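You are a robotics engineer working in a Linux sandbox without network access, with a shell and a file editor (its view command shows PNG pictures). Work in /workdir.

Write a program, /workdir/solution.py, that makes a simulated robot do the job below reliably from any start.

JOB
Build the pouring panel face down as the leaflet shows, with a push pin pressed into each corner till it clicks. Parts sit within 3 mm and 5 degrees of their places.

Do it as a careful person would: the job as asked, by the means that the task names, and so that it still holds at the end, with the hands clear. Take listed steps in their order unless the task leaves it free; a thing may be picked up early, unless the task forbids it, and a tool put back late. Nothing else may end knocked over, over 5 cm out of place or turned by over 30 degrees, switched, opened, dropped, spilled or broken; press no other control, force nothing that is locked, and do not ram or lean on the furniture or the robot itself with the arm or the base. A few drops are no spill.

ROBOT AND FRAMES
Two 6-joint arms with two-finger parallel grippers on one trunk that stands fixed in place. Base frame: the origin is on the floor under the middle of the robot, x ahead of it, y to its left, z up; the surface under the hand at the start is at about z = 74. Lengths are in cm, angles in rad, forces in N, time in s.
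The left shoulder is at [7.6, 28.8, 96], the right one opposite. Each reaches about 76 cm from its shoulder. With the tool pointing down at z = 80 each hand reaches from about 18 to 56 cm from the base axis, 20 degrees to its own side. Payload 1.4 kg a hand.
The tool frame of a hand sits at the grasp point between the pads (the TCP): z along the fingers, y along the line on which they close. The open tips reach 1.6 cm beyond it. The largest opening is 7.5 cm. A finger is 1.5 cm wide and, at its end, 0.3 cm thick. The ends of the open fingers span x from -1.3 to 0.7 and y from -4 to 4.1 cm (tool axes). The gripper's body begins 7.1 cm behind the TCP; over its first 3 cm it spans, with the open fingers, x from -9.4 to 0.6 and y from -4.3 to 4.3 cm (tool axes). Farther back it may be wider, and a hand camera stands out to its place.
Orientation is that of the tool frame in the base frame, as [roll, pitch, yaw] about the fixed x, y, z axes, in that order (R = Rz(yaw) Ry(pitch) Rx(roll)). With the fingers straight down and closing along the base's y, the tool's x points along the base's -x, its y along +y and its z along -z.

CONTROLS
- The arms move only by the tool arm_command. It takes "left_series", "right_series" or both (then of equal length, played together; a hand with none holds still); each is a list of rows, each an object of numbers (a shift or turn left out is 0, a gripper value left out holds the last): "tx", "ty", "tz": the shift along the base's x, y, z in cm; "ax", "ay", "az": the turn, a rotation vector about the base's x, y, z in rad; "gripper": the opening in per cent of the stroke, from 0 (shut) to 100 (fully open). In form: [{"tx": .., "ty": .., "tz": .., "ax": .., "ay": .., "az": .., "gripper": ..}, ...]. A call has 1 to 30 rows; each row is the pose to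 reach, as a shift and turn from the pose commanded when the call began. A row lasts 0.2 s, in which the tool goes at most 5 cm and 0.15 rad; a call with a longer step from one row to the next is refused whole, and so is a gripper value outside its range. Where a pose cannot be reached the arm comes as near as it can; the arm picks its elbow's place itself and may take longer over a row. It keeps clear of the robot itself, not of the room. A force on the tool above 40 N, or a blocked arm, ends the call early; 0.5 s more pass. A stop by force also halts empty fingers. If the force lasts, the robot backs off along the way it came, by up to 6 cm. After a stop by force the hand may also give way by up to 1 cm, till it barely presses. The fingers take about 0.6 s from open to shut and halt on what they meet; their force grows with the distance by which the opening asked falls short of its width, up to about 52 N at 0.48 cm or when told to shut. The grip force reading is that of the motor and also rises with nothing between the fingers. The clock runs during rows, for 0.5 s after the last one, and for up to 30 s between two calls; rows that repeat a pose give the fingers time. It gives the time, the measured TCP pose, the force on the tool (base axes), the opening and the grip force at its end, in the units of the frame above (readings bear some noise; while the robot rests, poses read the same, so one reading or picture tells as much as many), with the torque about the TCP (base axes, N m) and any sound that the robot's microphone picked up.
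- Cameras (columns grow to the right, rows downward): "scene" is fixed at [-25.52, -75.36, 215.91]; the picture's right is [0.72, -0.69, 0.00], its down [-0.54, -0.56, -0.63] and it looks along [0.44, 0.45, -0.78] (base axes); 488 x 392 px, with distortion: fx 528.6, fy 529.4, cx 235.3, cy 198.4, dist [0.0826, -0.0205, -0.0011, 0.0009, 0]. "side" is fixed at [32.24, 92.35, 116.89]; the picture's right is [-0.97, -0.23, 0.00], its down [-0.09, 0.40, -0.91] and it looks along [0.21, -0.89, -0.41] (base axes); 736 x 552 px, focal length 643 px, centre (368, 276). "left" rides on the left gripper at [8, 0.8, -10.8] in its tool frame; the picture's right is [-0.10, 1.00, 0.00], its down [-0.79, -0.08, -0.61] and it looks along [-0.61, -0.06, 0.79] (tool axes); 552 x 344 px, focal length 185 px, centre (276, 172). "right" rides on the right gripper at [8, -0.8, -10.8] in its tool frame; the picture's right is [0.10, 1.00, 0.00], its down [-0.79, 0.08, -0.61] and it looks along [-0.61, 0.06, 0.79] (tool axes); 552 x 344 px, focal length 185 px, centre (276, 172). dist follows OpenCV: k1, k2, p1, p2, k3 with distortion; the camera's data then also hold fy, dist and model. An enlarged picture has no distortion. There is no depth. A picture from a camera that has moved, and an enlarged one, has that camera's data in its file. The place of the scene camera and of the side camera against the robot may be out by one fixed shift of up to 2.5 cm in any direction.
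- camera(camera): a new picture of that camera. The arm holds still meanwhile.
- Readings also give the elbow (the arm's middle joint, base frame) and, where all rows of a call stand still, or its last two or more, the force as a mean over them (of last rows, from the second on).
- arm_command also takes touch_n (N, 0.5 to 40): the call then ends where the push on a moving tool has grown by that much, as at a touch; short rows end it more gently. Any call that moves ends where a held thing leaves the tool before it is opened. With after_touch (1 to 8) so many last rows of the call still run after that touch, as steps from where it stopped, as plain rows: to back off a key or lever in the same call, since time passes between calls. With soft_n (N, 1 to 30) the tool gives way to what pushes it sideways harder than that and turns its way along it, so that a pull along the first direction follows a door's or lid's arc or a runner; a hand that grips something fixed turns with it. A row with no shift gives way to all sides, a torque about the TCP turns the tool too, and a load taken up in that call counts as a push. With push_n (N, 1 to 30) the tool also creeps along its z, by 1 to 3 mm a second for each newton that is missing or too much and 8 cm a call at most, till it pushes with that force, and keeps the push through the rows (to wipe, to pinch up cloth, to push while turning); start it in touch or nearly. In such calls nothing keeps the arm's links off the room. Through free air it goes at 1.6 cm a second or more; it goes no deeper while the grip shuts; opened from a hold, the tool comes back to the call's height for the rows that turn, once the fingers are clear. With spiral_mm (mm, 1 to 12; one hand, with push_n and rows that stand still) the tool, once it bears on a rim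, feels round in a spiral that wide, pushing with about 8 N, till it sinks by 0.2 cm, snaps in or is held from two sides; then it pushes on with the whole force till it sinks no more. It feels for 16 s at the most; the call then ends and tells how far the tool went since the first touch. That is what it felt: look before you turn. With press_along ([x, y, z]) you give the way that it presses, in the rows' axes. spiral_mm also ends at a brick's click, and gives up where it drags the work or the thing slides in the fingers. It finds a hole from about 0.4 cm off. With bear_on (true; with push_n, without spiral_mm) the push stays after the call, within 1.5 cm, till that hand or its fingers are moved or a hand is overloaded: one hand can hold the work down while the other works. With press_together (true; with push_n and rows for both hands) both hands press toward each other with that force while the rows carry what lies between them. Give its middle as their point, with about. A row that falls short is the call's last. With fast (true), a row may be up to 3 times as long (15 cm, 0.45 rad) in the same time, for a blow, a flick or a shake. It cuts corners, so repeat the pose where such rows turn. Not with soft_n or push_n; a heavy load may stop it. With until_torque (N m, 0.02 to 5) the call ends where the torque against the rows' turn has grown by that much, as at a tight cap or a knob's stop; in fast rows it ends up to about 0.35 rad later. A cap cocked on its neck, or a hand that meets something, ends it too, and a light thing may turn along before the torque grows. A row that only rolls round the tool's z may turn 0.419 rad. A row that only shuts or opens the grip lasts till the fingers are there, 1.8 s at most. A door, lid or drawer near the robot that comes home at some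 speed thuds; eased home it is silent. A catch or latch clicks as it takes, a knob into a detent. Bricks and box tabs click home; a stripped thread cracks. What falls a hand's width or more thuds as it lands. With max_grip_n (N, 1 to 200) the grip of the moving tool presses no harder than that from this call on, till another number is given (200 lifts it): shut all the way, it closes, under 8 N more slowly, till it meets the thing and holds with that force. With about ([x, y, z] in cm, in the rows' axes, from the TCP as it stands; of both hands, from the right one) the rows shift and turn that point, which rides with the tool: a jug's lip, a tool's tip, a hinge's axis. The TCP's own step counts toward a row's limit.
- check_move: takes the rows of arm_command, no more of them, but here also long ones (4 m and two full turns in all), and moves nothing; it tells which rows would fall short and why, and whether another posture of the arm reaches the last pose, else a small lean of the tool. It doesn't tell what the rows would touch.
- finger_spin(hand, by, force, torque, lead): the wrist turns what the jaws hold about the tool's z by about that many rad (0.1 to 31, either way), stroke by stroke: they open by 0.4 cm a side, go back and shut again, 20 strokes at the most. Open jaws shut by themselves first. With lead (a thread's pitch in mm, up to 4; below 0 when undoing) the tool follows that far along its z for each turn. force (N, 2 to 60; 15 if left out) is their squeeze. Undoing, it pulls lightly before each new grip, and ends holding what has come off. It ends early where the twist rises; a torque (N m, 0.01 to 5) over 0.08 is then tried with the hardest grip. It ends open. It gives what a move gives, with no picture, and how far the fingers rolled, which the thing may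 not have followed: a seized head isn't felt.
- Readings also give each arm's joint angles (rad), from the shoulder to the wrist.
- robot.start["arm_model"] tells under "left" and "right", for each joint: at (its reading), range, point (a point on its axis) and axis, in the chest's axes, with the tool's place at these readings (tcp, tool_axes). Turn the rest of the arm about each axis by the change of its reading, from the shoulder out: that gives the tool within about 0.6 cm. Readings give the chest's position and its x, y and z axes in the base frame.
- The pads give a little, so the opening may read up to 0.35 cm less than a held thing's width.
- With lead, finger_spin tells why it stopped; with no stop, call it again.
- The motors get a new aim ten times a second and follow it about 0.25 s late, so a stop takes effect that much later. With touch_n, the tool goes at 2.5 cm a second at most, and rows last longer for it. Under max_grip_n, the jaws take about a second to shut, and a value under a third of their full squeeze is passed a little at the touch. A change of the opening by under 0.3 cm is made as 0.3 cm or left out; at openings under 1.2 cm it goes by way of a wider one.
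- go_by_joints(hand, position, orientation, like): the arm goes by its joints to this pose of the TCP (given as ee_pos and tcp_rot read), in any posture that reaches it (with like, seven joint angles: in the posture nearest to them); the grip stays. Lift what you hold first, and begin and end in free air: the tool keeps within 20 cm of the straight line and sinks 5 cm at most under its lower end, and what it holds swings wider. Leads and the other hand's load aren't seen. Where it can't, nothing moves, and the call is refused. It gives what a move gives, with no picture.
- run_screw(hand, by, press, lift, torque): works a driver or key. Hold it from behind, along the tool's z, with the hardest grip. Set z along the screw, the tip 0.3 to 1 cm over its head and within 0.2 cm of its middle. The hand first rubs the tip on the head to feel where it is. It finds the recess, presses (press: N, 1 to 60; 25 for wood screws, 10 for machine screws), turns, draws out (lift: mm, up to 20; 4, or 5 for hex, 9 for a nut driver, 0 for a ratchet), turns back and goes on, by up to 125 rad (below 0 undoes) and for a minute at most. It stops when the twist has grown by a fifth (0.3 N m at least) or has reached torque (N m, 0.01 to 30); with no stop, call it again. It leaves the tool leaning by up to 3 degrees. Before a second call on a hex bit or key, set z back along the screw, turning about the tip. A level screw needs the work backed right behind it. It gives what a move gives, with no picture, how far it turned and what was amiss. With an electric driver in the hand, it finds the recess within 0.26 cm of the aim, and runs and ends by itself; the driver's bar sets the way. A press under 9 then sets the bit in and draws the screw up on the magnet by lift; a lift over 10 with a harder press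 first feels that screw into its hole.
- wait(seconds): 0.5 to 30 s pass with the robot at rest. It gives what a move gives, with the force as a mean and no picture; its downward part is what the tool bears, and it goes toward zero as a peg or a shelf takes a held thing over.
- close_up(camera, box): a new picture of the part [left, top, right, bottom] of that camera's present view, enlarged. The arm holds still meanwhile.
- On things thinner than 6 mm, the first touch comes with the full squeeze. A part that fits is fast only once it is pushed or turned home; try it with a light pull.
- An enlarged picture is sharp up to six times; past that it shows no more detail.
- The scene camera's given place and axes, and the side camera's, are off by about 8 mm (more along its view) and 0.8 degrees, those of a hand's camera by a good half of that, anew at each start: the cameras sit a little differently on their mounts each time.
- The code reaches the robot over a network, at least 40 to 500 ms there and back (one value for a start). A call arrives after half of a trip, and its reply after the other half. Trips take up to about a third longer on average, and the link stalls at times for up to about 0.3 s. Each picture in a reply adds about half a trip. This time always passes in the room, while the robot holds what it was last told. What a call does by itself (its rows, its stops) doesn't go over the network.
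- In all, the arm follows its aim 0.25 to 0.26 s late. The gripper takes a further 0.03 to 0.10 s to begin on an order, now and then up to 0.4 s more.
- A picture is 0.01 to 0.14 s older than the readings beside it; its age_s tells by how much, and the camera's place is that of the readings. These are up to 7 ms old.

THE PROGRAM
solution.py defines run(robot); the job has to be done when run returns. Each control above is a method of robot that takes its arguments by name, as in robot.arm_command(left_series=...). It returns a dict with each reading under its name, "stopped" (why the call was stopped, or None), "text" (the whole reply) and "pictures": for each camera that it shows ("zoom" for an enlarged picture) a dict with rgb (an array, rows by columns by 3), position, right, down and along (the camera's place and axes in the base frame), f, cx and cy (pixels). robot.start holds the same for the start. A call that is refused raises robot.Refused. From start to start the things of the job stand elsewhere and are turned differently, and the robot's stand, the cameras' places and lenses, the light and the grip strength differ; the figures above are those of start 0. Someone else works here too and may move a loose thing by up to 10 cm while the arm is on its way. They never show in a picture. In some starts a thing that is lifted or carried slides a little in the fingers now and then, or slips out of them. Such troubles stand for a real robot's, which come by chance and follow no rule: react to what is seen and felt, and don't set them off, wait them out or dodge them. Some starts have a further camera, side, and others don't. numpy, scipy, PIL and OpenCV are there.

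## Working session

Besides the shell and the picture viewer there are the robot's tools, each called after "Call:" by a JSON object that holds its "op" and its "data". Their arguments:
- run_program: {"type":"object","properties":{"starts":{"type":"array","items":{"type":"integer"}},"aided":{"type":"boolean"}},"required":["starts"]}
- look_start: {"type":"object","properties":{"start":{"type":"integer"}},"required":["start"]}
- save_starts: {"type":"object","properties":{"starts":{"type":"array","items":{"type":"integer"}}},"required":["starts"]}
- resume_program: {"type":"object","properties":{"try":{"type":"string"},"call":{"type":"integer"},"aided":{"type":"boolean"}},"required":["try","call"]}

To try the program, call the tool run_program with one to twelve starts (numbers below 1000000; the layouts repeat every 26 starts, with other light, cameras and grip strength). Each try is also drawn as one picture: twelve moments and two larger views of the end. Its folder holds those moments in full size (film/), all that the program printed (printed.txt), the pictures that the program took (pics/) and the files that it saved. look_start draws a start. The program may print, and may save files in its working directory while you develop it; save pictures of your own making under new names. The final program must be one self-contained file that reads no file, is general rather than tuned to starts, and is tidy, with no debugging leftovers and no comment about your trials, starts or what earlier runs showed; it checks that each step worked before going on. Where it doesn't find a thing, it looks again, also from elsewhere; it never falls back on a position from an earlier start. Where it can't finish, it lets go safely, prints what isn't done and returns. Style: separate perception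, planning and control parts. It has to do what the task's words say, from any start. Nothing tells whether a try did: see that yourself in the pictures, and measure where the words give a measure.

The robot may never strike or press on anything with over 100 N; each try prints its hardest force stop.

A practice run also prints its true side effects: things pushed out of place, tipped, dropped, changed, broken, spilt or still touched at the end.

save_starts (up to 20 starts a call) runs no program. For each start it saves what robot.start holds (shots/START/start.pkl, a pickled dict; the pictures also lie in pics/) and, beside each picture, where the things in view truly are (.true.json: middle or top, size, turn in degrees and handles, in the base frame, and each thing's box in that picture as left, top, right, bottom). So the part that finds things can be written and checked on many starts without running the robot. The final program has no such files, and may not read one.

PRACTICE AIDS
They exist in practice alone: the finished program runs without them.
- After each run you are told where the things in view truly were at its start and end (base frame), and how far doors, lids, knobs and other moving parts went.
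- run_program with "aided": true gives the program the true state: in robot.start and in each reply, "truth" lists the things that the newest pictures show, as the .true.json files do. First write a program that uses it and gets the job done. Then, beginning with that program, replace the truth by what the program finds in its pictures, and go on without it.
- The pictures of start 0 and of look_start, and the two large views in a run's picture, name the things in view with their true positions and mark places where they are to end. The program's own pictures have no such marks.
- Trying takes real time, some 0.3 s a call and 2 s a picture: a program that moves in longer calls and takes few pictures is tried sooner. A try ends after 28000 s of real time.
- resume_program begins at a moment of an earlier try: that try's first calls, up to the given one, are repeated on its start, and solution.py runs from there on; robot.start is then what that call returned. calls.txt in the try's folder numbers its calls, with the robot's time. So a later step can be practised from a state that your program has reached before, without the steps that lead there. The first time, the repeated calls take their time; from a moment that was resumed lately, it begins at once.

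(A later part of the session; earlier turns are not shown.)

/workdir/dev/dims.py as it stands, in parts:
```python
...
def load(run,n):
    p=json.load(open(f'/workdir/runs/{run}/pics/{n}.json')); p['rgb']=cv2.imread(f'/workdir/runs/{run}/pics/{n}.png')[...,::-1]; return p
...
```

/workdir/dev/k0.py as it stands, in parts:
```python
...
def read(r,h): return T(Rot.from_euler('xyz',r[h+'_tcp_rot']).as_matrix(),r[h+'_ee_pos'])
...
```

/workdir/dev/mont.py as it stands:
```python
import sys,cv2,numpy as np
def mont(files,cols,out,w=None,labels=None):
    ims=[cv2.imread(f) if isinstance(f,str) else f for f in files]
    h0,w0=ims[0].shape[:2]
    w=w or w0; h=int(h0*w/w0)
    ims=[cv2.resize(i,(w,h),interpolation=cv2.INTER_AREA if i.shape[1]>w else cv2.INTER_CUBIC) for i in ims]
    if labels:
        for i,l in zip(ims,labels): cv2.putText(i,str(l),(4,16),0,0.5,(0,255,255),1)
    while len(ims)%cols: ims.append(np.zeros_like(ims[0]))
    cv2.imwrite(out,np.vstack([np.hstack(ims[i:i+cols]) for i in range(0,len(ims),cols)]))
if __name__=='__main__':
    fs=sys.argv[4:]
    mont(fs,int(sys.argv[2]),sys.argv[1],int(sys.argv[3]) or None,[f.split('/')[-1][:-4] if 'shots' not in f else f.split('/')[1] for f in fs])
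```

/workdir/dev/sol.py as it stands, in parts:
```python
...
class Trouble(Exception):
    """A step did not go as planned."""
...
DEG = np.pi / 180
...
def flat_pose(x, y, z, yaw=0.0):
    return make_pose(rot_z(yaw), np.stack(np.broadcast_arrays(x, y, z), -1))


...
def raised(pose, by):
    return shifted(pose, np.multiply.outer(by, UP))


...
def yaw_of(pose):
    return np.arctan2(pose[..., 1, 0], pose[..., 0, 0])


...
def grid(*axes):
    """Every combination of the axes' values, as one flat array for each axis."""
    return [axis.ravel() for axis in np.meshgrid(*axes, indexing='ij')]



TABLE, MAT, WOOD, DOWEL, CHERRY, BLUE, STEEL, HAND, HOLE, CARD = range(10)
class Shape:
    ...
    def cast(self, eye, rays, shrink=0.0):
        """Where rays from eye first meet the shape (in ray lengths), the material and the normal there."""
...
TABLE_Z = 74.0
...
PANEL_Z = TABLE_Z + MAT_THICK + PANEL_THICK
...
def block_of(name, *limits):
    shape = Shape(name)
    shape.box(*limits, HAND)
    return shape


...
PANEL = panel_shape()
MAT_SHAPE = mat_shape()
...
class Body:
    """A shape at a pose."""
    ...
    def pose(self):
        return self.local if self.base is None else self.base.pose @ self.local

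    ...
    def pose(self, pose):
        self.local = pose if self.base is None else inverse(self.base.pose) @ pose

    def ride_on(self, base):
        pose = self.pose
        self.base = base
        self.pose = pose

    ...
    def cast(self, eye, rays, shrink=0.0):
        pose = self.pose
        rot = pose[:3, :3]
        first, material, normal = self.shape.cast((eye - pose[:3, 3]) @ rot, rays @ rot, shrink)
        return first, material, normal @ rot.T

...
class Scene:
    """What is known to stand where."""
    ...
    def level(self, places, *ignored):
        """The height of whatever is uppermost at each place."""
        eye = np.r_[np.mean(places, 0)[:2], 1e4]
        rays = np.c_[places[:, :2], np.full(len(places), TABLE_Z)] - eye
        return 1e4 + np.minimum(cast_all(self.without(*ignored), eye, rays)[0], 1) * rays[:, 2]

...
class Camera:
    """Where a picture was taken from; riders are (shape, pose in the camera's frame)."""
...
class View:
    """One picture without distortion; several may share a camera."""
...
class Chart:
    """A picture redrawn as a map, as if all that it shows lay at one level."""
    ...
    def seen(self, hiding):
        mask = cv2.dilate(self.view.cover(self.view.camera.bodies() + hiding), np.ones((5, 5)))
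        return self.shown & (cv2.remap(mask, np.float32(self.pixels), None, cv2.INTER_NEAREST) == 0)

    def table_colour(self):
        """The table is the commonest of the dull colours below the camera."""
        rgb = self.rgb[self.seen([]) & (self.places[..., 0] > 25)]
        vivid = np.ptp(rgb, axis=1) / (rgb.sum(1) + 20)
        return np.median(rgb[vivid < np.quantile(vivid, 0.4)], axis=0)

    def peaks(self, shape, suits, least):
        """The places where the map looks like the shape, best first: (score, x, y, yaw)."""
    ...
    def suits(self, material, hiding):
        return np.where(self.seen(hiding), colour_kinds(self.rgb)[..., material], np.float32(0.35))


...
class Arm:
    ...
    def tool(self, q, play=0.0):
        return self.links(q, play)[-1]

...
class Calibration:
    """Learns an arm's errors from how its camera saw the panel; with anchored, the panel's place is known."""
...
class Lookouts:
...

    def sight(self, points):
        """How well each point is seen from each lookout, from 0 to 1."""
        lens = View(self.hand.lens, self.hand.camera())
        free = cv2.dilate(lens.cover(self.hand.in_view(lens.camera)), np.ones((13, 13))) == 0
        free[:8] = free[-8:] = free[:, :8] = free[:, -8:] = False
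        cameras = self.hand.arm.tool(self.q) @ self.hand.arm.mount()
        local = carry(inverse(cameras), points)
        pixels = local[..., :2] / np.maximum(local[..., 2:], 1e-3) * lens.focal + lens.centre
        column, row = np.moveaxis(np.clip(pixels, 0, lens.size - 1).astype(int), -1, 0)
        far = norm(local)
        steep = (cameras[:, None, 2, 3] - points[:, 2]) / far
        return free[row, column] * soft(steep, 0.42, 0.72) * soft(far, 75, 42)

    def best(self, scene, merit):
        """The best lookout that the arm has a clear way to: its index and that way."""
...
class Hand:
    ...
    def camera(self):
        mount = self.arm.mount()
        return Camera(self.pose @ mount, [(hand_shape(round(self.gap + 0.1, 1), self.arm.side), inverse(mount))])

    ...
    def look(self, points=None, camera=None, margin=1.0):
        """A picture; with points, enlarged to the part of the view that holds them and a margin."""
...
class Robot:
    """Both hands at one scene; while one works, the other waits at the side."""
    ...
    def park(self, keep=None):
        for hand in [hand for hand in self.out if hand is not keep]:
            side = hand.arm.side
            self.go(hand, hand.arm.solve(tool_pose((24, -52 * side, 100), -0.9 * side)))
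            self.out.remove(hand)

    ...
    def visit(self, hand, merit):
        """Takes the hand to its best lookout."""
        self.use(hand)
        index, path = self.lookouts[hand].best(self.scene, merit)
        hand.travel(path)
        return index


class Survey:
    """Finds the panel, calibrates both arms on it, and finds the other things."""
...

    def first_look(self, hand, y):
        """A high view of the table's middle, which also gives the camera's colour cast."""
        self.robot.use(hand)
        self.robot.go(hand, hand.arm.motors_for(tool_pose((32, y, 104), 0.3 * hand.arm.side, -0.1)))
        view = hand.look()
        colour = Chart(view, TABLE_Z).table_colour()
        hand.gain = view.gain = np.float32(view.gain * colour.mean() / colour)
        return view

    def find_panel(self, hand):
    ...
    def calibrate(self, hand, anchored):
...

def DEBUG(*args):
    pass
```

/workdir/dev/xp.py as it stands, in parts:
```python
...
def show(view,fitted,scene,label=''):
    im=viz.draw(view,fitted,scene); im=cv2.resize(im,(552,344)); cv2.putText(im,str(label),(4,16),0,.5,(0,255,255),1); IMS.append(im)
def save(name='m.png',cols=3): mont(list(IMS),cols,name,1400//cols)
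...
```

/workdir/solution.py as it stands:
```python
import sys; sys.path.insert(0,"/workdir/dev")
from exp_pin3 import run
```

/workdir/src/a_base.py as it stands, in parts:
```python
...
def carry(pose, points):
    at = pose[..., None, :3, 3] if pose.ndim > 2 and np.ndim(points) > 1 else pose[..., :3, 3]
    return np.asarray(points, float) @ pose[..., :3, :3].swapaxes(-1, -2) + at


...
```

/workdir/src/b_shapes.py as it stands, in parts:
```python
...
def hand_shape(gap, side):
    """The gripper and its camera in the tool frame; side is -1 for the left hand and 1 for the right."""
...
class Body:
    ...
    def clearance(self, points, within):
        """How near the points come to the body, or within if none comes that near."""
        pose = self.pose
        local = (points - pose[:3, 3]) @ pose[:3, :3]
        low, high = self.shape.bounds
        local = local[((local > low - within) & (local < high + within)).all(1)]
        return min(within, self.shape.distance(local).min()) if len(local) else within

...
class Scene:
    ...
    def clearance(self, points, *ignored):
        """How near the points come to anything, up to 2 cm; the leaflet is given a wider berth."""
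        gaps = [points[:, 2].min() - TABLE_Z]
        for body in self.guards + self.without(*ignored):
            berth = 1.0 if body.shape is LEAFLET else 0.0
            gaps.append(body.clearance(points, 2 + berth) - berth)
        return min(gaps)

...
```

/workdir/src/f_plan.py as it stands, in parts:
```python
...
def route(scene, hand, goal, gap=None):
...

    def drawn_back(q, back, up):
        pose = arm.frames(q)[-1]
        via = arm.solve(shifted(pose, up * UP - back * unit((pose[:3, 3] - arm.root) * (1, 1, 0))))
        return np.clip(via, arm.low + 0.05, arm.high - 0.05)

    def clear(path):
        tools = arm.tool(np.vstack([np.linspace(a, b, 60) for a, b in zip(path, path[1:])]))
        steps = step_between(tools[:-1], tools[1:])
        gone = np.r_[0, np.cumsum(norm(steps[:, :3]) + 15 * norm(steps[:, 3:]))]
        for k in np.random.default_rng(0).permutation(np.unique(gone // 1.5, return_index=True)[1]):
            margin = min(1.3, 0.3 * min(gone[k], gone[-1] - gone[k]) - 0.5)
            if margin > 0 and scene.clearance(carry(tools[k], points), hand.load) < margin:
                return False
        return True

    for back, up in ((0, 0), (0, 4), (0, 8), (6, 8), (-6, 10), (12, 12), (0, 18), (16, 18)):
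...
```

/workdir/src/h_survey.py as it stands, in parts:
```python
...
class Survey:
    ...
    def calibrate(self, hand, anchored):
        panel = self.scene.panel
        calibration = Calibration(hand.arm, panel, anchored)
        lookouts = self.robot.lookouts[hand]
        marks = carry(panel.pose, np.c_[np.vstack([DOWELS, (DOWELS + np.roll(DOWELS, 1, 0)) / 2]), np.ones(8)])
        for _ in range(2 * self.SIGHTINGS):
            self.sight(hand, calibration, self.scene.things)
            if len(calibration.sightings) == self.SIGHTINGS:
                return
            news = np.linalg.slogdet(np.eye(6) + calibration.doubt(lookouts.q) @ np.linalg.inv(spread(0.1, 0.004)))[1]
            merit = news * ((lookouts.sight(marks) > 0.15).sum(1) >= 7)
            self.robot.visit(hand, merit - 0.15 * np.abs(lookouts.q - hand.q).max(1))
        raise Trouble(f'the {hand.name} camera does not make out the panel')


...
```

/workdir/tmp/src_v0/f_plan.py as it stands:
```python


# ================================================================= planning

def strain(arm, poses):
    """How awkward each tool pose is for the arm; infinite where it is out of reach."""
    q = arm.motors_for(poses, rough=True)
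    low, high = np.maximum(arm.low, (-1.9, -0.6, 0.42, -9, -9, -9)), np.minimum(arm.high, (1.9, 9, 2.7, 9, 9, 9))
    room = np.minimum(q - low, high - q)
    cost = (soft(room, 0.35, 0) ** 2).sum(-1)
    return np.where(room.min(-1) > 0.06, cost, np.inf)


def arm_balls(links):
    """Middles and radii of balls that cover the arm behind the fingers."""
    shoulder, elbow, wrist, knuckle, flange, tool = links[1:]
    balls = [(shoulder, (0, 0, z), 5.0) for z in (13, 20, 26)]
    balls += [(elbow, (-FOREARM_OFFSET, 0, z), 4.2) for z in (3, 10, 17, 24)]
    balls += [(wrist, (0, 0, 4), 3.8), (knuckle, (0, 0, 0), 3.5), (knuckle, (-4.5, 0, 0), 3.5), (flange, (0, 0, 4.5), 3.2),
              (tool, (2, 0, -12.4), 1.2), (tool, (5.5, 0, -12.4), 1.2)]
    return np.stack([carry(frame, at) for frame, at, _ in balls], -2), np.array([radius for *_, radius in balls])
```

```bash
cd /workdir; cat > dev/build.py <<'EOF'
import glob,sys,re
src=''.join(open(f).read() for f in sorted(glob.glob('/workdir/src/*.py')))
open('/workdir/dev/sol.py','w').write(src+'\n\ndef DEBUG(*args):\n    pass\n')
if len(sys.argv)>1:
    if sys.argv[1]=='final': open('/workdir/solution.py','w').write(re.sub(r'(?m)^ *DEBUG\(.*\n','',src))
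    else: open('/workdir/solution.py','w').write(f'import os; os.environ["OMP_NUM_THREADS"]=os.environ["OPENBLAS_NUM_THREADS"]="1"\nimport sys; sys.path.insert(0,"/workdir/dev")\nfrom {sys.argv[1]} import run\n')
EOF
python3 - <<'EOF'
p='/workdir/src/h_survey.py'; s=open(p).read()
s=s[:s.index('\n\ndef DEBUG')]
open(p,'w').write(s)
EOF
cat > dev/exp_rec.py <<'EOF'
from xp import *
import traceback
def dbg(tag,view,fitted,scene,*a):
    LOG.append(f'{a[0]:.2f}/{a[1]:.0f}/{a[2]:.1f}'); show(view,fitted,scene,LOG[-1])
LOG=[]; sol.DEBUG=dbg
def run(robot):
  rec=dict(views=[])
  try:
    t0=time.time(); scene=Scene(); R=Robot(robot,scene); S=Survey(R); right,left=R.hands
    ceiling=Body(block_of('c',10,100,-80,90,70,79.5)); scene.guards.append(ceiling)
    panel=scene.panel=S.find_panel(right); mat=Body(MAT_SHAPE,raised(panel.pose,TABLE_Z-PANEL_Z)); mat.ride_on(panel); scene.things+=[panel,mat]
    wall=Body(block_of('w',16,60,-30,30,-2,30),panel.pose); scene.guards.append(wall)
    def wide(h,tiles=True):
        cam=h.camera(); e=dict(hand=h.name,pose=cam.pose,riders=[(round(h.gap+.1,1),h.arm.side,cam.riders[0][1])],gain=h.gain,pic=robot.camera(camera=h.name)['pictures'][h.name],tiles=[])
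        if tiles:
            for j in range(3):
                for i in range(3): e['tiles'].append(robot.close_up(camera=h.name,box=[184*i,[0,114,229][j],184*(i+1),[0,114,229][j]+115])['pictures']['zoom'])
        rec['views'].append(e)
    wide(right,False)
    S.calibrate(right,False); S.first_look(left,4); wide(left,False); S.calibrate(left,True); mat.ride_on(None)
    print('cal',round(time.time()-t0),'s panel',panel.pose[:3,3],round(yaw_of(panel.pose)/DEG,2),' '.join(LOG))
    rec.update(panel=panel.pose,arms={h.name:h.arm for h in R.hands},start=robot.start)
    x,y=grid(np.arange(20,84,4.),np.arange(-56,57,4.)+panel.pose[1,3]); cells=np.c_[x,y,0*x+75]; cells=cells[(scene.level(cells)<74.1)&(x>panel.pose[0,3]-22)&((x<panel.pose[0,3]+25)|(abs(y-panel.pose[1,3])>21))]
    need=np.ones(len(cells))
    for h in (left,right):
        sight=R.lookouts[h].sight(cells); mine=(cells[:,1]-panel.pose[1,3])*h.arm.side<0
        for k in range(3):
            i=R.visit(h,sight@(need*mine)); need*=1-.9*sight[i]; wide(h,k<2); print(h.name,h.pose[:3,3],need[mine].mean().round(2),end='; ')
    R.park()
  except Exception: traceback.print_exc(file=sys.stdout)
  finally: save(cols=6); pickle.dump(rec,open('rec.pkl','wb'))
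EOF
python3 dev/build.py exp_rec
```

```text
(no output)
```

Call:
{"op": "run_program", "data": {"starts": [0]}}

```text
start 0: the program crashed; ended at 8 s after 4 calls; force stops 0; side effects: none; picture: runs/016_start0/film.png
truly, at the start (base frame, cm): long bar middle [48.2, 25.6, 75.0], turned -2.0 degrees; short bar middle [46.8, -15.7, 75.0], turned -10.0 degrees; long bar middle [31.2, 22.4, 75.0], turned -84.0 degrees; short bar middle [42.4, -22.8, 75.0], turned 173.0 degrees; corner block middle [40.2, 48.9, 74.9], turned -85.0 degrees; corner block middle [48.1, 35.8, 74.9], turned 115.0 degrees; corner block middle [40.4, -34.1, 74.9], turned 173.0 degrees; corner block middle [63.6, -6.9, 74.9], turned -136.0 degrees; blue push pin middle [80.3, -24.5, 75.2], turned 36.0 degrees; blue push pin middle [49.7, -37.0, 75.2], turned -102.0 degrees; blue push pin middle [62.1, -37.1, 75.2], turned -127.0 degrees; blue push pin middle [50.1, -29.1, 75.2], turned -92.0 degrees; birch panel middle [47.0, 7.0, 75.9], turned -90.0 degrees
truly, at the end (base frame, cm): long bar middle [48.2, 25.6, 75.0], turned -2.0 degrees; short bar middle [46.8, -15.7, 75.0], turned -10.0 degrees; long bar middle [31.2, 22.4, 75.0], turned -84.0 degrees; short bar middle [42.4, -22.8, 75.0], turned 173.0 degrees; corner block middle [40.2, 48.9, 74.9], turned -85.0 degrees; corner block middle [48.1, 35.8, 74.9], turned 115.0 degrees; corner block middle [40.4, -34.1, 74.9], turned 173.0 degrees; corner block middle [63.6, -6.9, 74.9], turned -136.0 degrees; blue push pin middle [80.3, -24.5, 75.2], turned 36.0 degrees; blue push pin middle [49.7, -37.0, 75.2], turned -102.0 degrees; blue push pin middle [62.1, -37.1, 75.2], turned -127.0 degrees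; blue push pin middle [50.1, -29.1, 75.2], turned -92.0 degrees; birch panel middle [47.0, 7.0, 75.9], turned -90.0 degrees
Traceback (most recent call last):
  File "/workdir/dev/exp_rec.py", line 11, in run
    panel=scene.panel=S.find_panel(right); mat=Body(MAT_SHAPE,raised(panel.pose,TABLE_Z-PANEL_Z)); mat.ride_on(panel); scene.things+=[panel,mat]
                      ~~~~~~~~~~~~^^^^^^^
  File "/workdir/dev/sol.py", line 1187, in find_panel
    view = self.first_look(hand, y * hand.arm.side)
  File "/workdir/dev/sol.py", line 1179, in first_look
    self.robot.go(hand, hand.arm.motors_for(tool_pose((32, y, 104), 0.3 * hand.arm.side, -0.1)))
    ~~~~~~~~~~~~~^^^^^^^^^^^^^^^^^^^^^^^^^^^^^^^^^^^^^^^^^^^^^^^^^^^^^^^^^^^^^^^^^^^^^^^^^^^^^^^
  File "/workdir/dev/sol.py", line 1158, in go
    hand.travel(path, gap=gap)
    ~~~~~~~~~~~^^^^^^^^^^^^^^^
  File "/workdir/dev/sol.py", line 1085, in travel
    raise Trouble(f'the {self.name} arm does not get where it should')
sol.Trouble: the right arm does not get where it should
Traceback (most recent call last):
  File "/workdir/dev/exp_rec.py", line 31, in run
    finally: save(cols=6); pickle.dump(rec,open('rec.pkl','wb'))
             ~~~~^^^^^^^^
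  File "/workdir/dev/xp.py", line 10, in save
    def save(name='m.png',cols=3): mont(list(IMS),cols,name,1400//cols)
                                   ~~~~^^^^^^^^^^^^^^^^^^^^^^^^^^^^^^^^
  File "/workdir/dev/mont.py", line 4, in mont
    h0,w0=ims[0].shape[:2]
          ~~~^^^
IndexError: list index out of range
```

```bash
cd /workdir; python3 - <<'EOF'
p='/workdir/src/h_survey.py'; s=open(p).read()
a=s.index('    def first_look'); b=s.index('    def sight(')
s=s[:a]+'''    def overview(self, hand, middle):
        """A high view of the table around a place, which also gives the camera's colour cast."""
        lookouts = self.robot.lookouts[hand]
        x, y = grid(np.linspace(-15, 15, 7), np.linspace(-24, 24, 7))
        high = hand.arm.tool(lookouts.q)[:, 2, 3] > 94
        self.robot.visit(hand, high * lookouts.sight(np.c_[x + middle[0], y + middle[1], 0 * x + PANEL_Z]).sum(1))
        view = hand.look()
        colour = Chart(view, TABLE_Z).table_colour()
        hand.gain = view.gain = np.float32(view.gain * colour.mean() / colour)
        return view

    def find_panel(self, hand):
        for middle in ((45, 8), (38, -6), (45, 22), (55, 0)):
            chart = Chart(self.overview(hand, middle), PANEL_Z)
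            for _, x, y, yaw in chart.peaks(PANEL, chart.suits(WOOD, []), 0.45)[:2]:
                panel = Body(PANEL, flat_pose(x, y, PANEL_Z, yaw))
                if self.sight(hand, Calibration(hand.arm, panel, anchored=False), [panel]):
                    return panel
        raise Trouble('the panel is not to be seen')

'''+s[b:]
open(p,'w').write(s)
EOF
sed -i 's/S.first_look(left,4)/S.overview(left,panel.pose[:2,3])/' dev/exp_rec.py
sed -i 's/^def save(name=.m.png.,cols=3): mont/def save(name="m.png",cols=3): IMS and mont/' dev/xp.py
python3 dev/build.py exp_rec
cat > tmp/t.py <<'EOF'
import sys; sys.path.insert(0,'dev')
from sol import *
import pickle,time
np.set_printoptions(suppress=True,precision=2,linewidth=200)
class F: start=pickle.load(open('shots/0/start.pkl','rb'))
t=time.time(); sc=Scene(); R=Robot(F,sc); print(time.time()-t)
for h in R.hands:
    L=R.lookouts[h]; x, y = grid(np.linspace(-15, 15, 7), np.linspace(-24, 24, 7)); t=time.time()
    m=(h.arm.tool(L.q)[:, 2, 3] > 94)*L.sight(np.c_[x+45,y+8,0*x+75]).sum(1); k,p=L.best(sc,m); T=h.arm.tool(L.q[k]); print(len(L.q),m[k],T[:3,3],T[:3,2],-T[:3,0],len(p),time.time()-t)
EOF
python3 tmp/t.py
```

```text
0.01562952995300293
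1883 36.10267518125849 [33.04 -4.03 97.84] [ 0.28 -0.12 -0.95] [ 0.96 -0.01  0.29] 1 0.06270885467529297
1883 37.7812133240911 [36.64 14.61 99.58] [ 0.13  0.04 -0.99] [ 0.99 -0.08  0.13] 1 0.05646920204162598
```

Call:
{"op": "run_program", "data": {"starts": [0]}}

```text
start 0: the program ran to its end; ended at 148 s after 99 calls; force stops 0; side effects: none; picture: runs/017_start0/film.png
truly, at the start (base frame, cm): long bar middle [48.2, 25.6, 75.0], turned -2.0 degrees; short bar middle [46.8, -15.7, 75.0], turned -10.0 degrees; long bar middle [31.2, 22.4, 75.0], turned -84.0 degrees; short bar middle [42.4, -22.8, 75.0], turned 173.0 degrees; corner block middle [40.2, 48.9, 74.9], turned -85.0 degrees; corner block middle [48.1, 35.8, 74.9], turned 115.0 degrees; corner block middle [40.4, -34.1, 74.9], turned 173.0 degrees; corner block middle [63.6, -6.9, 74.9], turned -136.0 degrees; blue push pin middle [80.3, -24.5, 75.2], turned 36.0 degrees; blue push pin middle [49.7, -37.0, 75.2], turned -102.0 degrees; blue push pin middle [62.1, -37.1, 75.2], turned -127.0 degrees; blue push pin middle [50.1, -29.1, 75.2], turned -92.0 degrees; birch panel middle [47.0, 7.0, 75.9], turned -90.0 degrees
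truly, at the end (base frame, cm): long bar middle [48.2, 25.6, 75.0], turned -2.0 degrees; short bar middle [46.8, -15.7, 75.0], turned -10.0 degrees; long bar middle [31.2, 22.4, 75.0], turned -84.0 degrees; short bar middle [42.4, -22.8, 75.0], turned 173.0 degrees; corner block middle [40.2, 48.9, 74.9], turned -85.0 degrees; corner block middle [48.1, 35.8, 74.9], turned 115.0 degrees; corner block middle [40.4, -34.1, 74.9], turned 173.0 degrees; corner block middle [63.6, -6.9, 74.9], turned -136.0 degrees; blue push pin middle [80.3, -24.5, 75.2], turned 36.0 degrees; blue push pin middle [49.7, -37.0, 75.2], turned -102.0 degrees; blue push pin middle [62.1, -37.1, 75.2], turned -127.0 degrees; blue push pin middle [50.1, -29.1, 75.2], turned -92.0 degrees
cal 37 s panel [46.51  6.4  74.9 ] -0.71 0.63/188/5.0 0.89/264/5.0 0.82/282/3.8 0.89/294/2.0 0.89/282/0.8 0.83/312/0.8 0.73/210/0.8 0.87/321/0.8 0.90/378/0.8 0.88/246/0.8 0.89/248/0.8 0.76/213/5.0 0.92/255/2.3 0.92/293/1.4 0.77/208/0.9 0.92/226/0.8 0.93/241/0.8 0.93/284/0.8 0.93/242/0.8 0.93/242/0.8 0.92/355/0.8
left [ 43.88  38.28 101.11] 0.42; left [45.26 36.68 91.46] 0.19; left [49.85 41.9  96.74] 0.1; right [ 40.52 -24.66 101.57] 0.38; right [ 52.4  -29.67  95.18] 0.15; right [ 36.05 -12.12  94.52] 0.06;
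```

View /workdir/runs/017_start0/m.png

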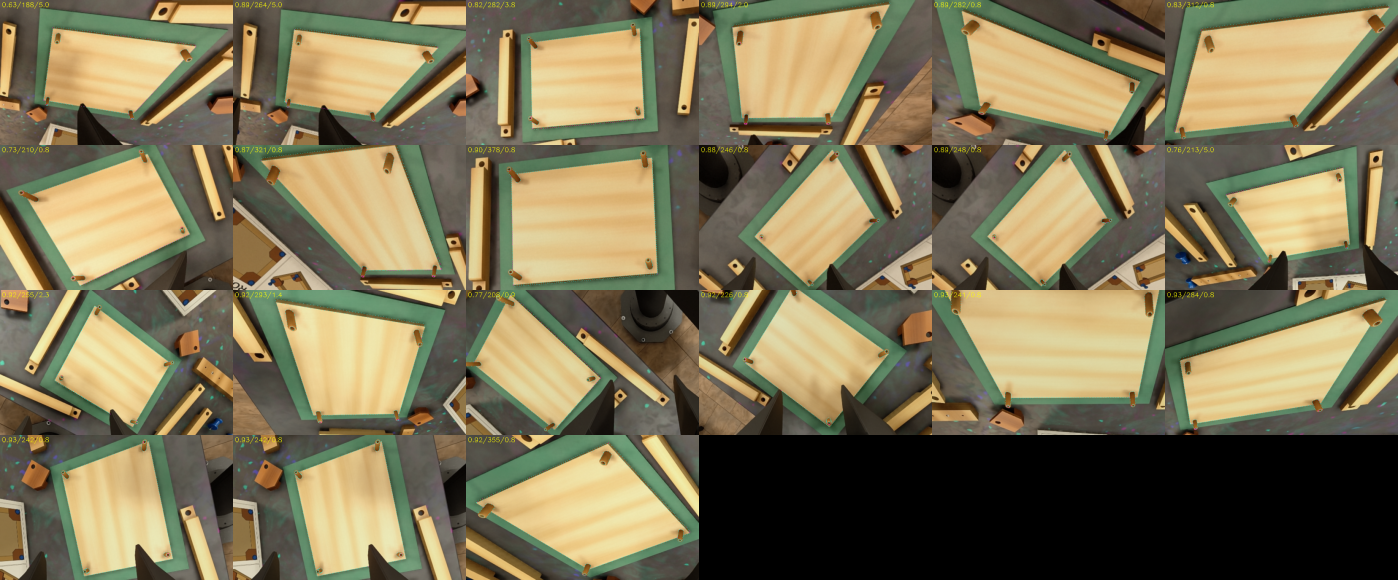

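```bash
cd /workdir; python3 - <<'EOF'
p='/workdir/src/h_survey.py'; s=open(p).read()
s=s.replace('''        for _ in range(2 * self.SIGHTINGS):
''','''        fresh = (lookouts.sight(marks) > 0.15).sum(1) >= 7
        for _ in range(2 * self.SIGHTINGS):
''')
s=s.replace('''            merit = news * ((lookouts.sight(marks) > 0.15).sum(1) >= 7)
            self.robot.visit(hand, merit - 0.15 * np.abs(lookouts.q - hand.q).max(1))
''','''            fresh &= np.abs(lookouts.q - hand.q).max(1) > 0.25
            self.robot.visit(hand, news * fresh)
''')
open(p,'w').write(s)
EOF
python3 dev/build.py exp_rec
```

```text
(no output)
```

Call:
{"op": "run_program", "data": {"starts": [32,39,43,50,46]}}

```text
start 32: the program ran to its end; ended at 9 s after 6 calls; force stops 0; side effects: none; picture: runs/018_start32/film.png
truly, at the start (base frame, cm): long bar middle [31.6, 60.3, 75.0], turned 78.0 degrees; short bar middle [32.7, -29.9, 75.0], turned 147.0 degrees; long bar middle [44.9, 38.4, 75.0], turned -23.0 degrees; short bar middle [40.7, -10.2, 75.0], turned 61.0 degrees; corner block middle [57.1, 59.2, 74.9], turned 114.0 degrees; corner block middle [22.4, 37.9, 74.9], turned 79.0 degrees; corner block middle [29.3, -6.5, 74.9], turned -178.0 degrees; corner block middle [47.3, -28.0, 74.9], turned 61.0 degrees; blue push pin middle [56.4, 3.8, 75.2], turned 71.0 degrees; blue push pin middle [55.8, 15.7, 75.2], turned 120.0 degrees; blue push pin middle [60.4, -13.9, 75.2], turned -166.0 degrees; blue push pin middle [55.1, -22.0, 75.2], turned 26.0 degrees; birch panel middle [37.0, 17.0, 75.9], turned -90.0 degrees; panel leaflet middle [71.7, 19.2, 87.3], turned -86.0 degrees
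truly, at the end (base frame, cm): long bar middle [31.6, 60.3, 75.0], turned 78.0 degrees; short bar middle [32.7, -29.9, 75.0], turned 147.0 degrees; long bar middle [44.9, 38.4, 75.0], turned -23.0 degrees; short bar middle [40.7, -10.2, 75.0], turned 61.0 degrees; corner block middle [57.1, 59.2, 74.9], turned 114.0 degrees; corner block middle [22.4, 37.9, 74.9], turned 79.0 degrees; corner block middle [29.3, -6.5, 74.9], turned -178.0 degrees; corner block middle [47.3, -28.0, 74.9], turned 61.0 degrees; blue push pin middle [56.4, 3.8, 75.2], turned 71.0 degrees; blue push pin middle [55.8, 15.7, 75.2], turned 120.0 degrees; blue push pin middle [60.4, -13.9, 75.2], turned -166.0 degrees; blue push pin middle [55.1, -22.0, 75.2], turned 26.0 degrees; birch panel middle [37.0, 17.0, 75.9], turned -90.0 degrees
Traceback (most recent call last):
  File "/workdir/dev/exp_rec.py", line 20, in run
    S.calibrate(right,False); S.overview(left,panel.pose[:2,3]); wide(left,False); S.calibrate(left,True); mat.ride_on(None)
    ~~~~~~~~~~~^^^^^^^^^^^^^
  File "/workdir/dev/sol.py", line 1220, in calibrate
    self.robot.visit(hand, news * fresh)
    ~~~~~~~~~~~~~~~~^^^^^^^^^^^^^^^^^^^^
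  File "/workdir/dev/sol.py", line 1163, in visit
    index, path = self.lookouts[hand].best(self.scene, merit)
                  ~~~~~~~~~~~~~~~~~~~~~~~~^^^^^^^^^^^^^^^^^^^
  File "/workdir/dev/sol.py", line 1016, in best
    raise Trouble('there is no place to look from')
sol.Trouble: there is no place to look from

start 39: the program ran to its end; ended at 166 s after 100 calls; force stops 0; side effects: none; picture: runs/018_start39/film.png
truly, at the start (base frame, cm): long bar middle [49.0, 36.5, 75.0], turned 177.0 degrees; short bar middle [46.5, -3.3, 75.0], turned 5.0 degrees; long bar middle [64.7, 55.9, 75.0], turned -78.0 degrees; short bar middle [40.3, -10.3, 75.0], turned 0.0 degrees; corner block middle [54.1, 48.2, 74.9], turned -32.0 degrees; corner block middle [42.1, 49.6, 74.9], turned -84.0 degrees; corner block middle [36.6, -23.8, 74.9], turned -98.0 degrees; corner block middle [66.8, 12.3, 74.9], turned -99.0 degrees; blue push pin middle [46.0, -27.9, 75.2], turned -75.0 degrees; blue push pin middle [64.5, 23.8, 75.2], turned -107.0 degrees; blue push pin middle [74.3, -7.0, 75.2], turned 44.0 degrees; blue push pin middle [61.9, -28.2, 75.2], turned -58.0 degrees; birch panel middle [47.0, 17.0, 75.9], turned -90.0 degrees
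truly, at the end (base frame, cm): long bar middle [49.0, 36.5, 75.0], turned 177.0 degrees; short bar middle [46.5, -3.3, 75.0], turned 5.0 degrees; long bar middle [64.7, 55.9, 75.0], turned -78.0 degrees; short bar middle [40.3, -10.3, 75.0], turned 0.0 degrees; corner block middle [54.1, 48.2, 74.9], turned -32.0 degrees; corner block middle [42.1, 49.6, 74.9], turned -84.0 degrees; corner block middle [36.6, -23.8, 74.9], turned -98.0 degrees; corner block middle [66.8, 12.3, 74.9], turned -99.0 degrees; blue push pin middle [46.0, -27.9, 75.2], turned -75.0 degrees; blue push pin middle [64.5, 23.8, 75.2], turned -107.0 degrees; blue push pin middle [74.3, -7.0, 75.2], turned 44.0 degrees; blue push pin middle [61.9, -28.2, 75.2], turned -58.0 degrees
cal 38 s panel [45.73 17.46 74.9 ] 0.17 0.52/158/5.0 0.75/214/5.0 0.69/221/3.8 0.92/293/1.7 0.94/346/0.8 0.74/151/0.8 0.79/227/0.8 0.91/315/0.8 0.83/283/0.8 0.72/207/0.8 0.94/267/0.8 0.75/225/5.0 0.91/221/2.5 0.94/358/1.5 0.59/156/0.9 0.92/339/0.8 0.94/288/0.8 0.92/254/0.8 0.94/370/0.8 0.95/239/0.8 0.74/182/0.8
left [48.87 42.85 97.02] 0.39; left [ 41.72  48.19 100.39] 0.18; left [45.13 28.96 97.25] 0.06; right [ 40.04 -24.16 100.81] 0.41; right [ 46.22 -22.81 100.57] 0.2; right [42.17 -6.11 97.91] 0.1;

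start 43: the program ran to its end; ended at 200 s after 102 calls; force stops 0; side effects: none; picture: runs/018_start43/film.png
truly, at the start (base frame, cm): long bar middle [46.5, 21.6, 75.0], turned 168.0 degrees; short bar middle [44.5, -17.4, 75.0], turned -3.0 degrees; long bar middle [59.1, 29.5, 75.0], turned 6.0 degrees; short bar middle [50.9, -28.3, 75.0], turned -14.0 degrees; corner block middle [42.9, 47.8, 74.9], turned -74.0 degrees; corner block middle [55.5, 37.2, 74.9], turned -11.0 degrees; corner block middle [75.4, -42.9, 74.9], turned 78.0 degrees; corner block middle [54.8, -41.7, 74.9], turned -15.0 degrees; blue push pin middle [67.3, -5.2, 75.2], turned -16.0 degrees; blue push pin middle [36.3, -23.1, 75.2], turned 118.0 degrees; blue push pin middle [42.9, -38.1, 75.2], turned -144.0 degrees; blue push pin middle [78.7, -30.1, 75.2], turned 154.0 degrees; birch panel middle [52.0, 2.0, 75.9], turned -90.0 degrees
truly, at the end (base frame, cm): long bar middle [46.5, 21.6, 75.0], turned 168.0 degrees; short bar middle [44.5, -17.4, 75.0], turned -3.0 degrees; long bar middle [59.1, 29.5, 75.0], turned 6.0 degrees; short bar middle [50.9, -28.3, 75.0], turned -14.0 degrees; corner block middle [42.9, 47.8, 74.9], turned -74.0 degrees; corner block middle [55.5, 37.2, 74.9], turned -11.0 degrees; corner block middle [75.4, -42.9, 74.9], turned 78.0 degrees; corner block middle [54.8, -41.7, 74.9], turned -15.0 degrees; blue push pin middle [67.3, -5.2, 75.2], turned -16.0 degrees; blue push pin middle [36.3, -23.1, 75.2], turned 118.0 degrees; blue push pin middle [42.9, -38.1, 75.2], turned -144.0 degrees; blue push pin middle [78.7, -30.1, 75.2], turned 154.0 degrees
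cal 40 s panel [53.24  1.53 74.9 ] -0.44 0.59/179/5.0 0.82/264/5.0 0.91/225/3.8 0.89/271/2.1 0.89/243/0.8 0.91/225/0.8 0.78/348/0.8 0.89/316/0.8 0.90/258/0.8 0.90/242/0.8 0.89/249/0.8 0.92/215/5.0 0.77/213/2.7 0.92/433/1.4 0.93/348/0.9 0.66/178/0.8 0.89/275/0.8 0.93/284/0.8 0.60/190/0.8 0.81/211/0.8 0.77/246/0.8
left [37.63 33.68 94.8 ] 0.38; left [42.94 33.03 92.04] 0.13; left [51.54 42.07 96.78] 0.07; right [ 54.37 -29.56  95.6 ] 0.44; right [ 42.45 -23.52 101.43] 0.16; right [ 46.39 -39.21  95.25] 0.08;

start 50: the program ran to its end; ended at 225 s after 105 calls; force stops 0; side effects: none; picture: runs/018_start50/film.png
truly, at the start (base frame, cm): long bar middle [52.5, 25.6, 75.0], turned -164.0 degrees; short bar middle [42.3, -19.2, 75.0], turned 2.0 degrees; long bar middle [24.2, 14.8, 75.0], turned -94.0 degrees; short bar middle [41.9, -24.9, 75.0], turned 180.0 degrees; corner block middle [32.8, 45.1, 74.9], turned 13.0 degrees; corner block middle [27.2, 33.3, 74.9], turned 78.0 degrees; corner block middle [29.9, -42.9, 74.9], turned 28.0 degrees; corner block middle [39.4, -47.0, 74.9], turned 88.0 degrees; blue push pin middle [28.3, -20.1, 75.2], turned 173.0 degrees; blue push pin middle [61.5, 0.3, 75.2], turned 135.0 degrees; blue push pin middle [38.7, -35.6, 75.2], turned -112.0 degrees; blue push pin middle [72.1, -26.8, 75.2], turned 51.0 degrees; birch panel middle [42.0, 2.0, 75.9], turned -90.0 degrees
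truly, at the end (base frame, cm): long bar middle [52.5, 25.6, 75.0], turned -164.0 degrees; short bar middle [42.3, -19.2, 75.0], turned 2.0 degrees; long bar middle [24.2, 14.8, 75.0], turned -94.0 degrees; short bar middle [41.9, -24.9, 75.0], turned 180.0 degrees; corner block middle [32.8, 45.1, 74.9], turned 13.0 degrees; corner block middle [27.2, 33.3, 74.9], turned 78.0 degrees; corner block middle [29.9, -42.9, 74.9], turned 28.0 degrees; corner block middle [39.4, -47.0, 74.9], turned 88.0 degrees; blue push pin middle [28.3, -20.1, 75.2], turned 173.0 degrees; blue push pin middle [61.5, 0.3, 75.2], turned 135.0 degrees; blue push pin middle [38.7, -35.6, 75.2], turned -112.0 degrees; blue push pin middle [72.1, -26.8, 75.2], turned 51.0 degrees
cal 43 s panel [40.58  2.41 74.9 ] 0.11 0.65/147/5.0 0.92/210/5.0 0.87/173/5.0 0.91/386/1.8 0.87/207/0.8 0.91/363/0.8 0.76/321/0.8 0.92/258/0.8 0.90/261/0.8 0.91/279/0.8 0.87/331/0.8 0.86/226/5.0 0.94/169/2.6 0.94/392/1.3 0.91/221/1.0 0.93/262/0.8 0.77/213/0.8 0.77/204/0.8 0.92/255/0.8 0.92/402/0.8 0.91/240/0.8
left [ 42.5   38.78 100.43] 0.39; left [ 39.07  32.37 102.55] 0.16; left [ 39.34  24.02 101.48] 0.08; right [ 49.08 -42.11  97.04] 0.34; right [ 29.63 -20.57  96.41] 0.15; right [ 45.04 -37.65  95.46] 0.06;

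start 46: the program ran to its end; ended at 187 s after 105 calls; force stops 0; side effects: none; picture: runs/018_start46/film.png
truly, at the start (base frame, cm): long bar middle [47.6, 28.4, 75.0], turned -9.0 degrees; short bar middle [47.3, -13.9, 75.0], turned 1.0 degrees; long bar middle [58.4, 36.6, 75.0], turned 175.0 degrees; short bar middle [50.6, -19.4, 75.0], turned 5.0 degrees; corner block middle [53.9, 51.7, 74.9], turned 38.0 degrees; corner block middle [44.6, 47.5, 74.9], turned 25.0 degrees; corner block middle [39.0, -26.5, 74.9], turned 88.0 degrees; corner block middle [76.8, -25.3, 74.9], turned 89.0 degrees; blue push pin middle [55.9, -28.1, 75.2], turned -103.0 degrees; blue push pin middle [66.6, 13.4, 75.2], turned 1.0 degrees; blue push pin middle [59.0, -41.7, 75.2], turned -51.0 degrees; blue push pin middle [42.0, -37.5, 75.2], turned -137.0 degrees
truly, at the end (base frame, cm): long bar middle [47.6, 28.4, 75.0], turned -9.0 degrees; short bar middle [47.3, -13.9, 75.0], turned 1.0 degrees; long bar middle [58.4, 36.6, 75.0], turned 175.0 degrees; short bar middle [50.6, -19.4, 75.0], turned 5.0 degrees; corner block middle [53.9, 51.7, 74.9], turned 38.0 degrees; corner block middle [44.6, 47.5, 74.9], turned 25.0 degrees; corner block middle [39.0, -26.5, 74.9], turned 88.0 degrees; corner block middle [76.8, -25.3, 74.9], turned 89.0 degrees; blue push pin middle [55.9, -28.1, 75.2], turned -103.0 degrees; blue push pin middle [66.6, 13.4, 75.2], turned 1.0 degrees; blue push pin middle [59.0, -41.7, 75.2], turned -51.0 degrees; blue push pin middle [42.0, -37.5, 75.2], turned -137.0 degrees
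cal 40 s panel [53.51  6.89 74.9 ] -0.28 0.65/134/5.0 0.91/200/5.0 0.79/192/4.5 0.93/357/1.7 0.92/203/0.9 0.90/323/0.8 0.93/311/0.8 0.90/228/0.8 0.77/225/0.8 0.90/326/0.8 0.90/213/0.8 0.85/182/5.0 0.80/240/2.5 0.76/274/1.3 0.72/190/0.9 0.83/272/0.8 0.72/198/0.8 0.65/208/0.8 0.85/292/0.8 0.90/257/0.8 0.91/221/0.8
left [43.67 32.86 92.17] 0.42; left [43.04 43.53 90.31] 0.17; left [44.58 47.85 99.87] 0.09; right [ 52.46 -14.09  96.72] 0.4; right [ 52.18 -33.16  94.65] 0.17; right [ 54.69 -29.46  95.22] 0.08;
```

```bash
cd /workdir; python3 - <<'EOF'
p='/workdir/src/f_plan.py'; s=open(p).read()
s=s.replace('''        for k in np.random.default_rng(0).permutation(np.unique(gone // 1.5, return_index=True)[1]):
            margin = min(1.3, 0.3 * min(gone[k], gone[-1] - gone[k]) - 0.5)
            if margin > 0 and scene.clearance(carry(tools[k], points), hand.load) < margin:
                return False
        return True
''','''        margins = np.minimum(1.3, np.minimum(first + 0.3 * gone, last + 0.3 * (gone[-1] - gone)) - 0.6)
        samples = np.random.default_rng(0).permutation(np.unique(gone // 1.5, return_index=True)[1])
        return all(room(tools[k]) > margins[k] for k in samples)

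    first, last = room(arm.tool(hand.q)), room(arm.tool(goal))''')
s=s.replace('''    def drawn_back''','''    def room(tool):
        return scene.clearance(carry(tool, points), hand.load)

    def drawn_back''')
open(p,'w').write(s)
EOF
python3 dev/build.py exp_rec
cat > dev/recs.py <<'EOF'
from xp import *
import glob,layouts
RECS=['017_start0','018_start39','018_start43','018_start50','018_start46']
def load(n): return pickle.load(open(f'/workdir/runs/{n}/rec.pkl','rb'))
def view_of(e):
    g,s,P=e['riders'][0]; return View(e['pic'],Camera(e['pose'],[(hand_shape(g,s),P)]),e['gain'])
EOF
cat > tmp/t.py <<'EOF'
import sys; sys.path.insert(0,'dev')
from recs import *
ims=[]
for n in RECS[:4]:
    r=load(n)
    for k in (0,5,6):
        v=view_of(r['views'][k]); c=Chart(v,75.2); im=np.uint8(np.clip(c.rgb[...,::-1],0,255)*np.where(c.seen([]),1,.4)[...,None]); ims.append(im[::-1,::-1].copy()); 
    print(v.gain, c.table_colour())
mont(ims,3,'tmp/a.png',466)
EOF
python3 tmp/t.py
```

```text
[0.93 0.98 1.1 ] [89.68 86.14 84.41]
[0.97 1.   1.04] [75.79 76.51 76.24]
[0.98 1.   1.02] [109.93 109.91 110.15]
[1. 1. 1.] [85.28 84.19 80.72]
```

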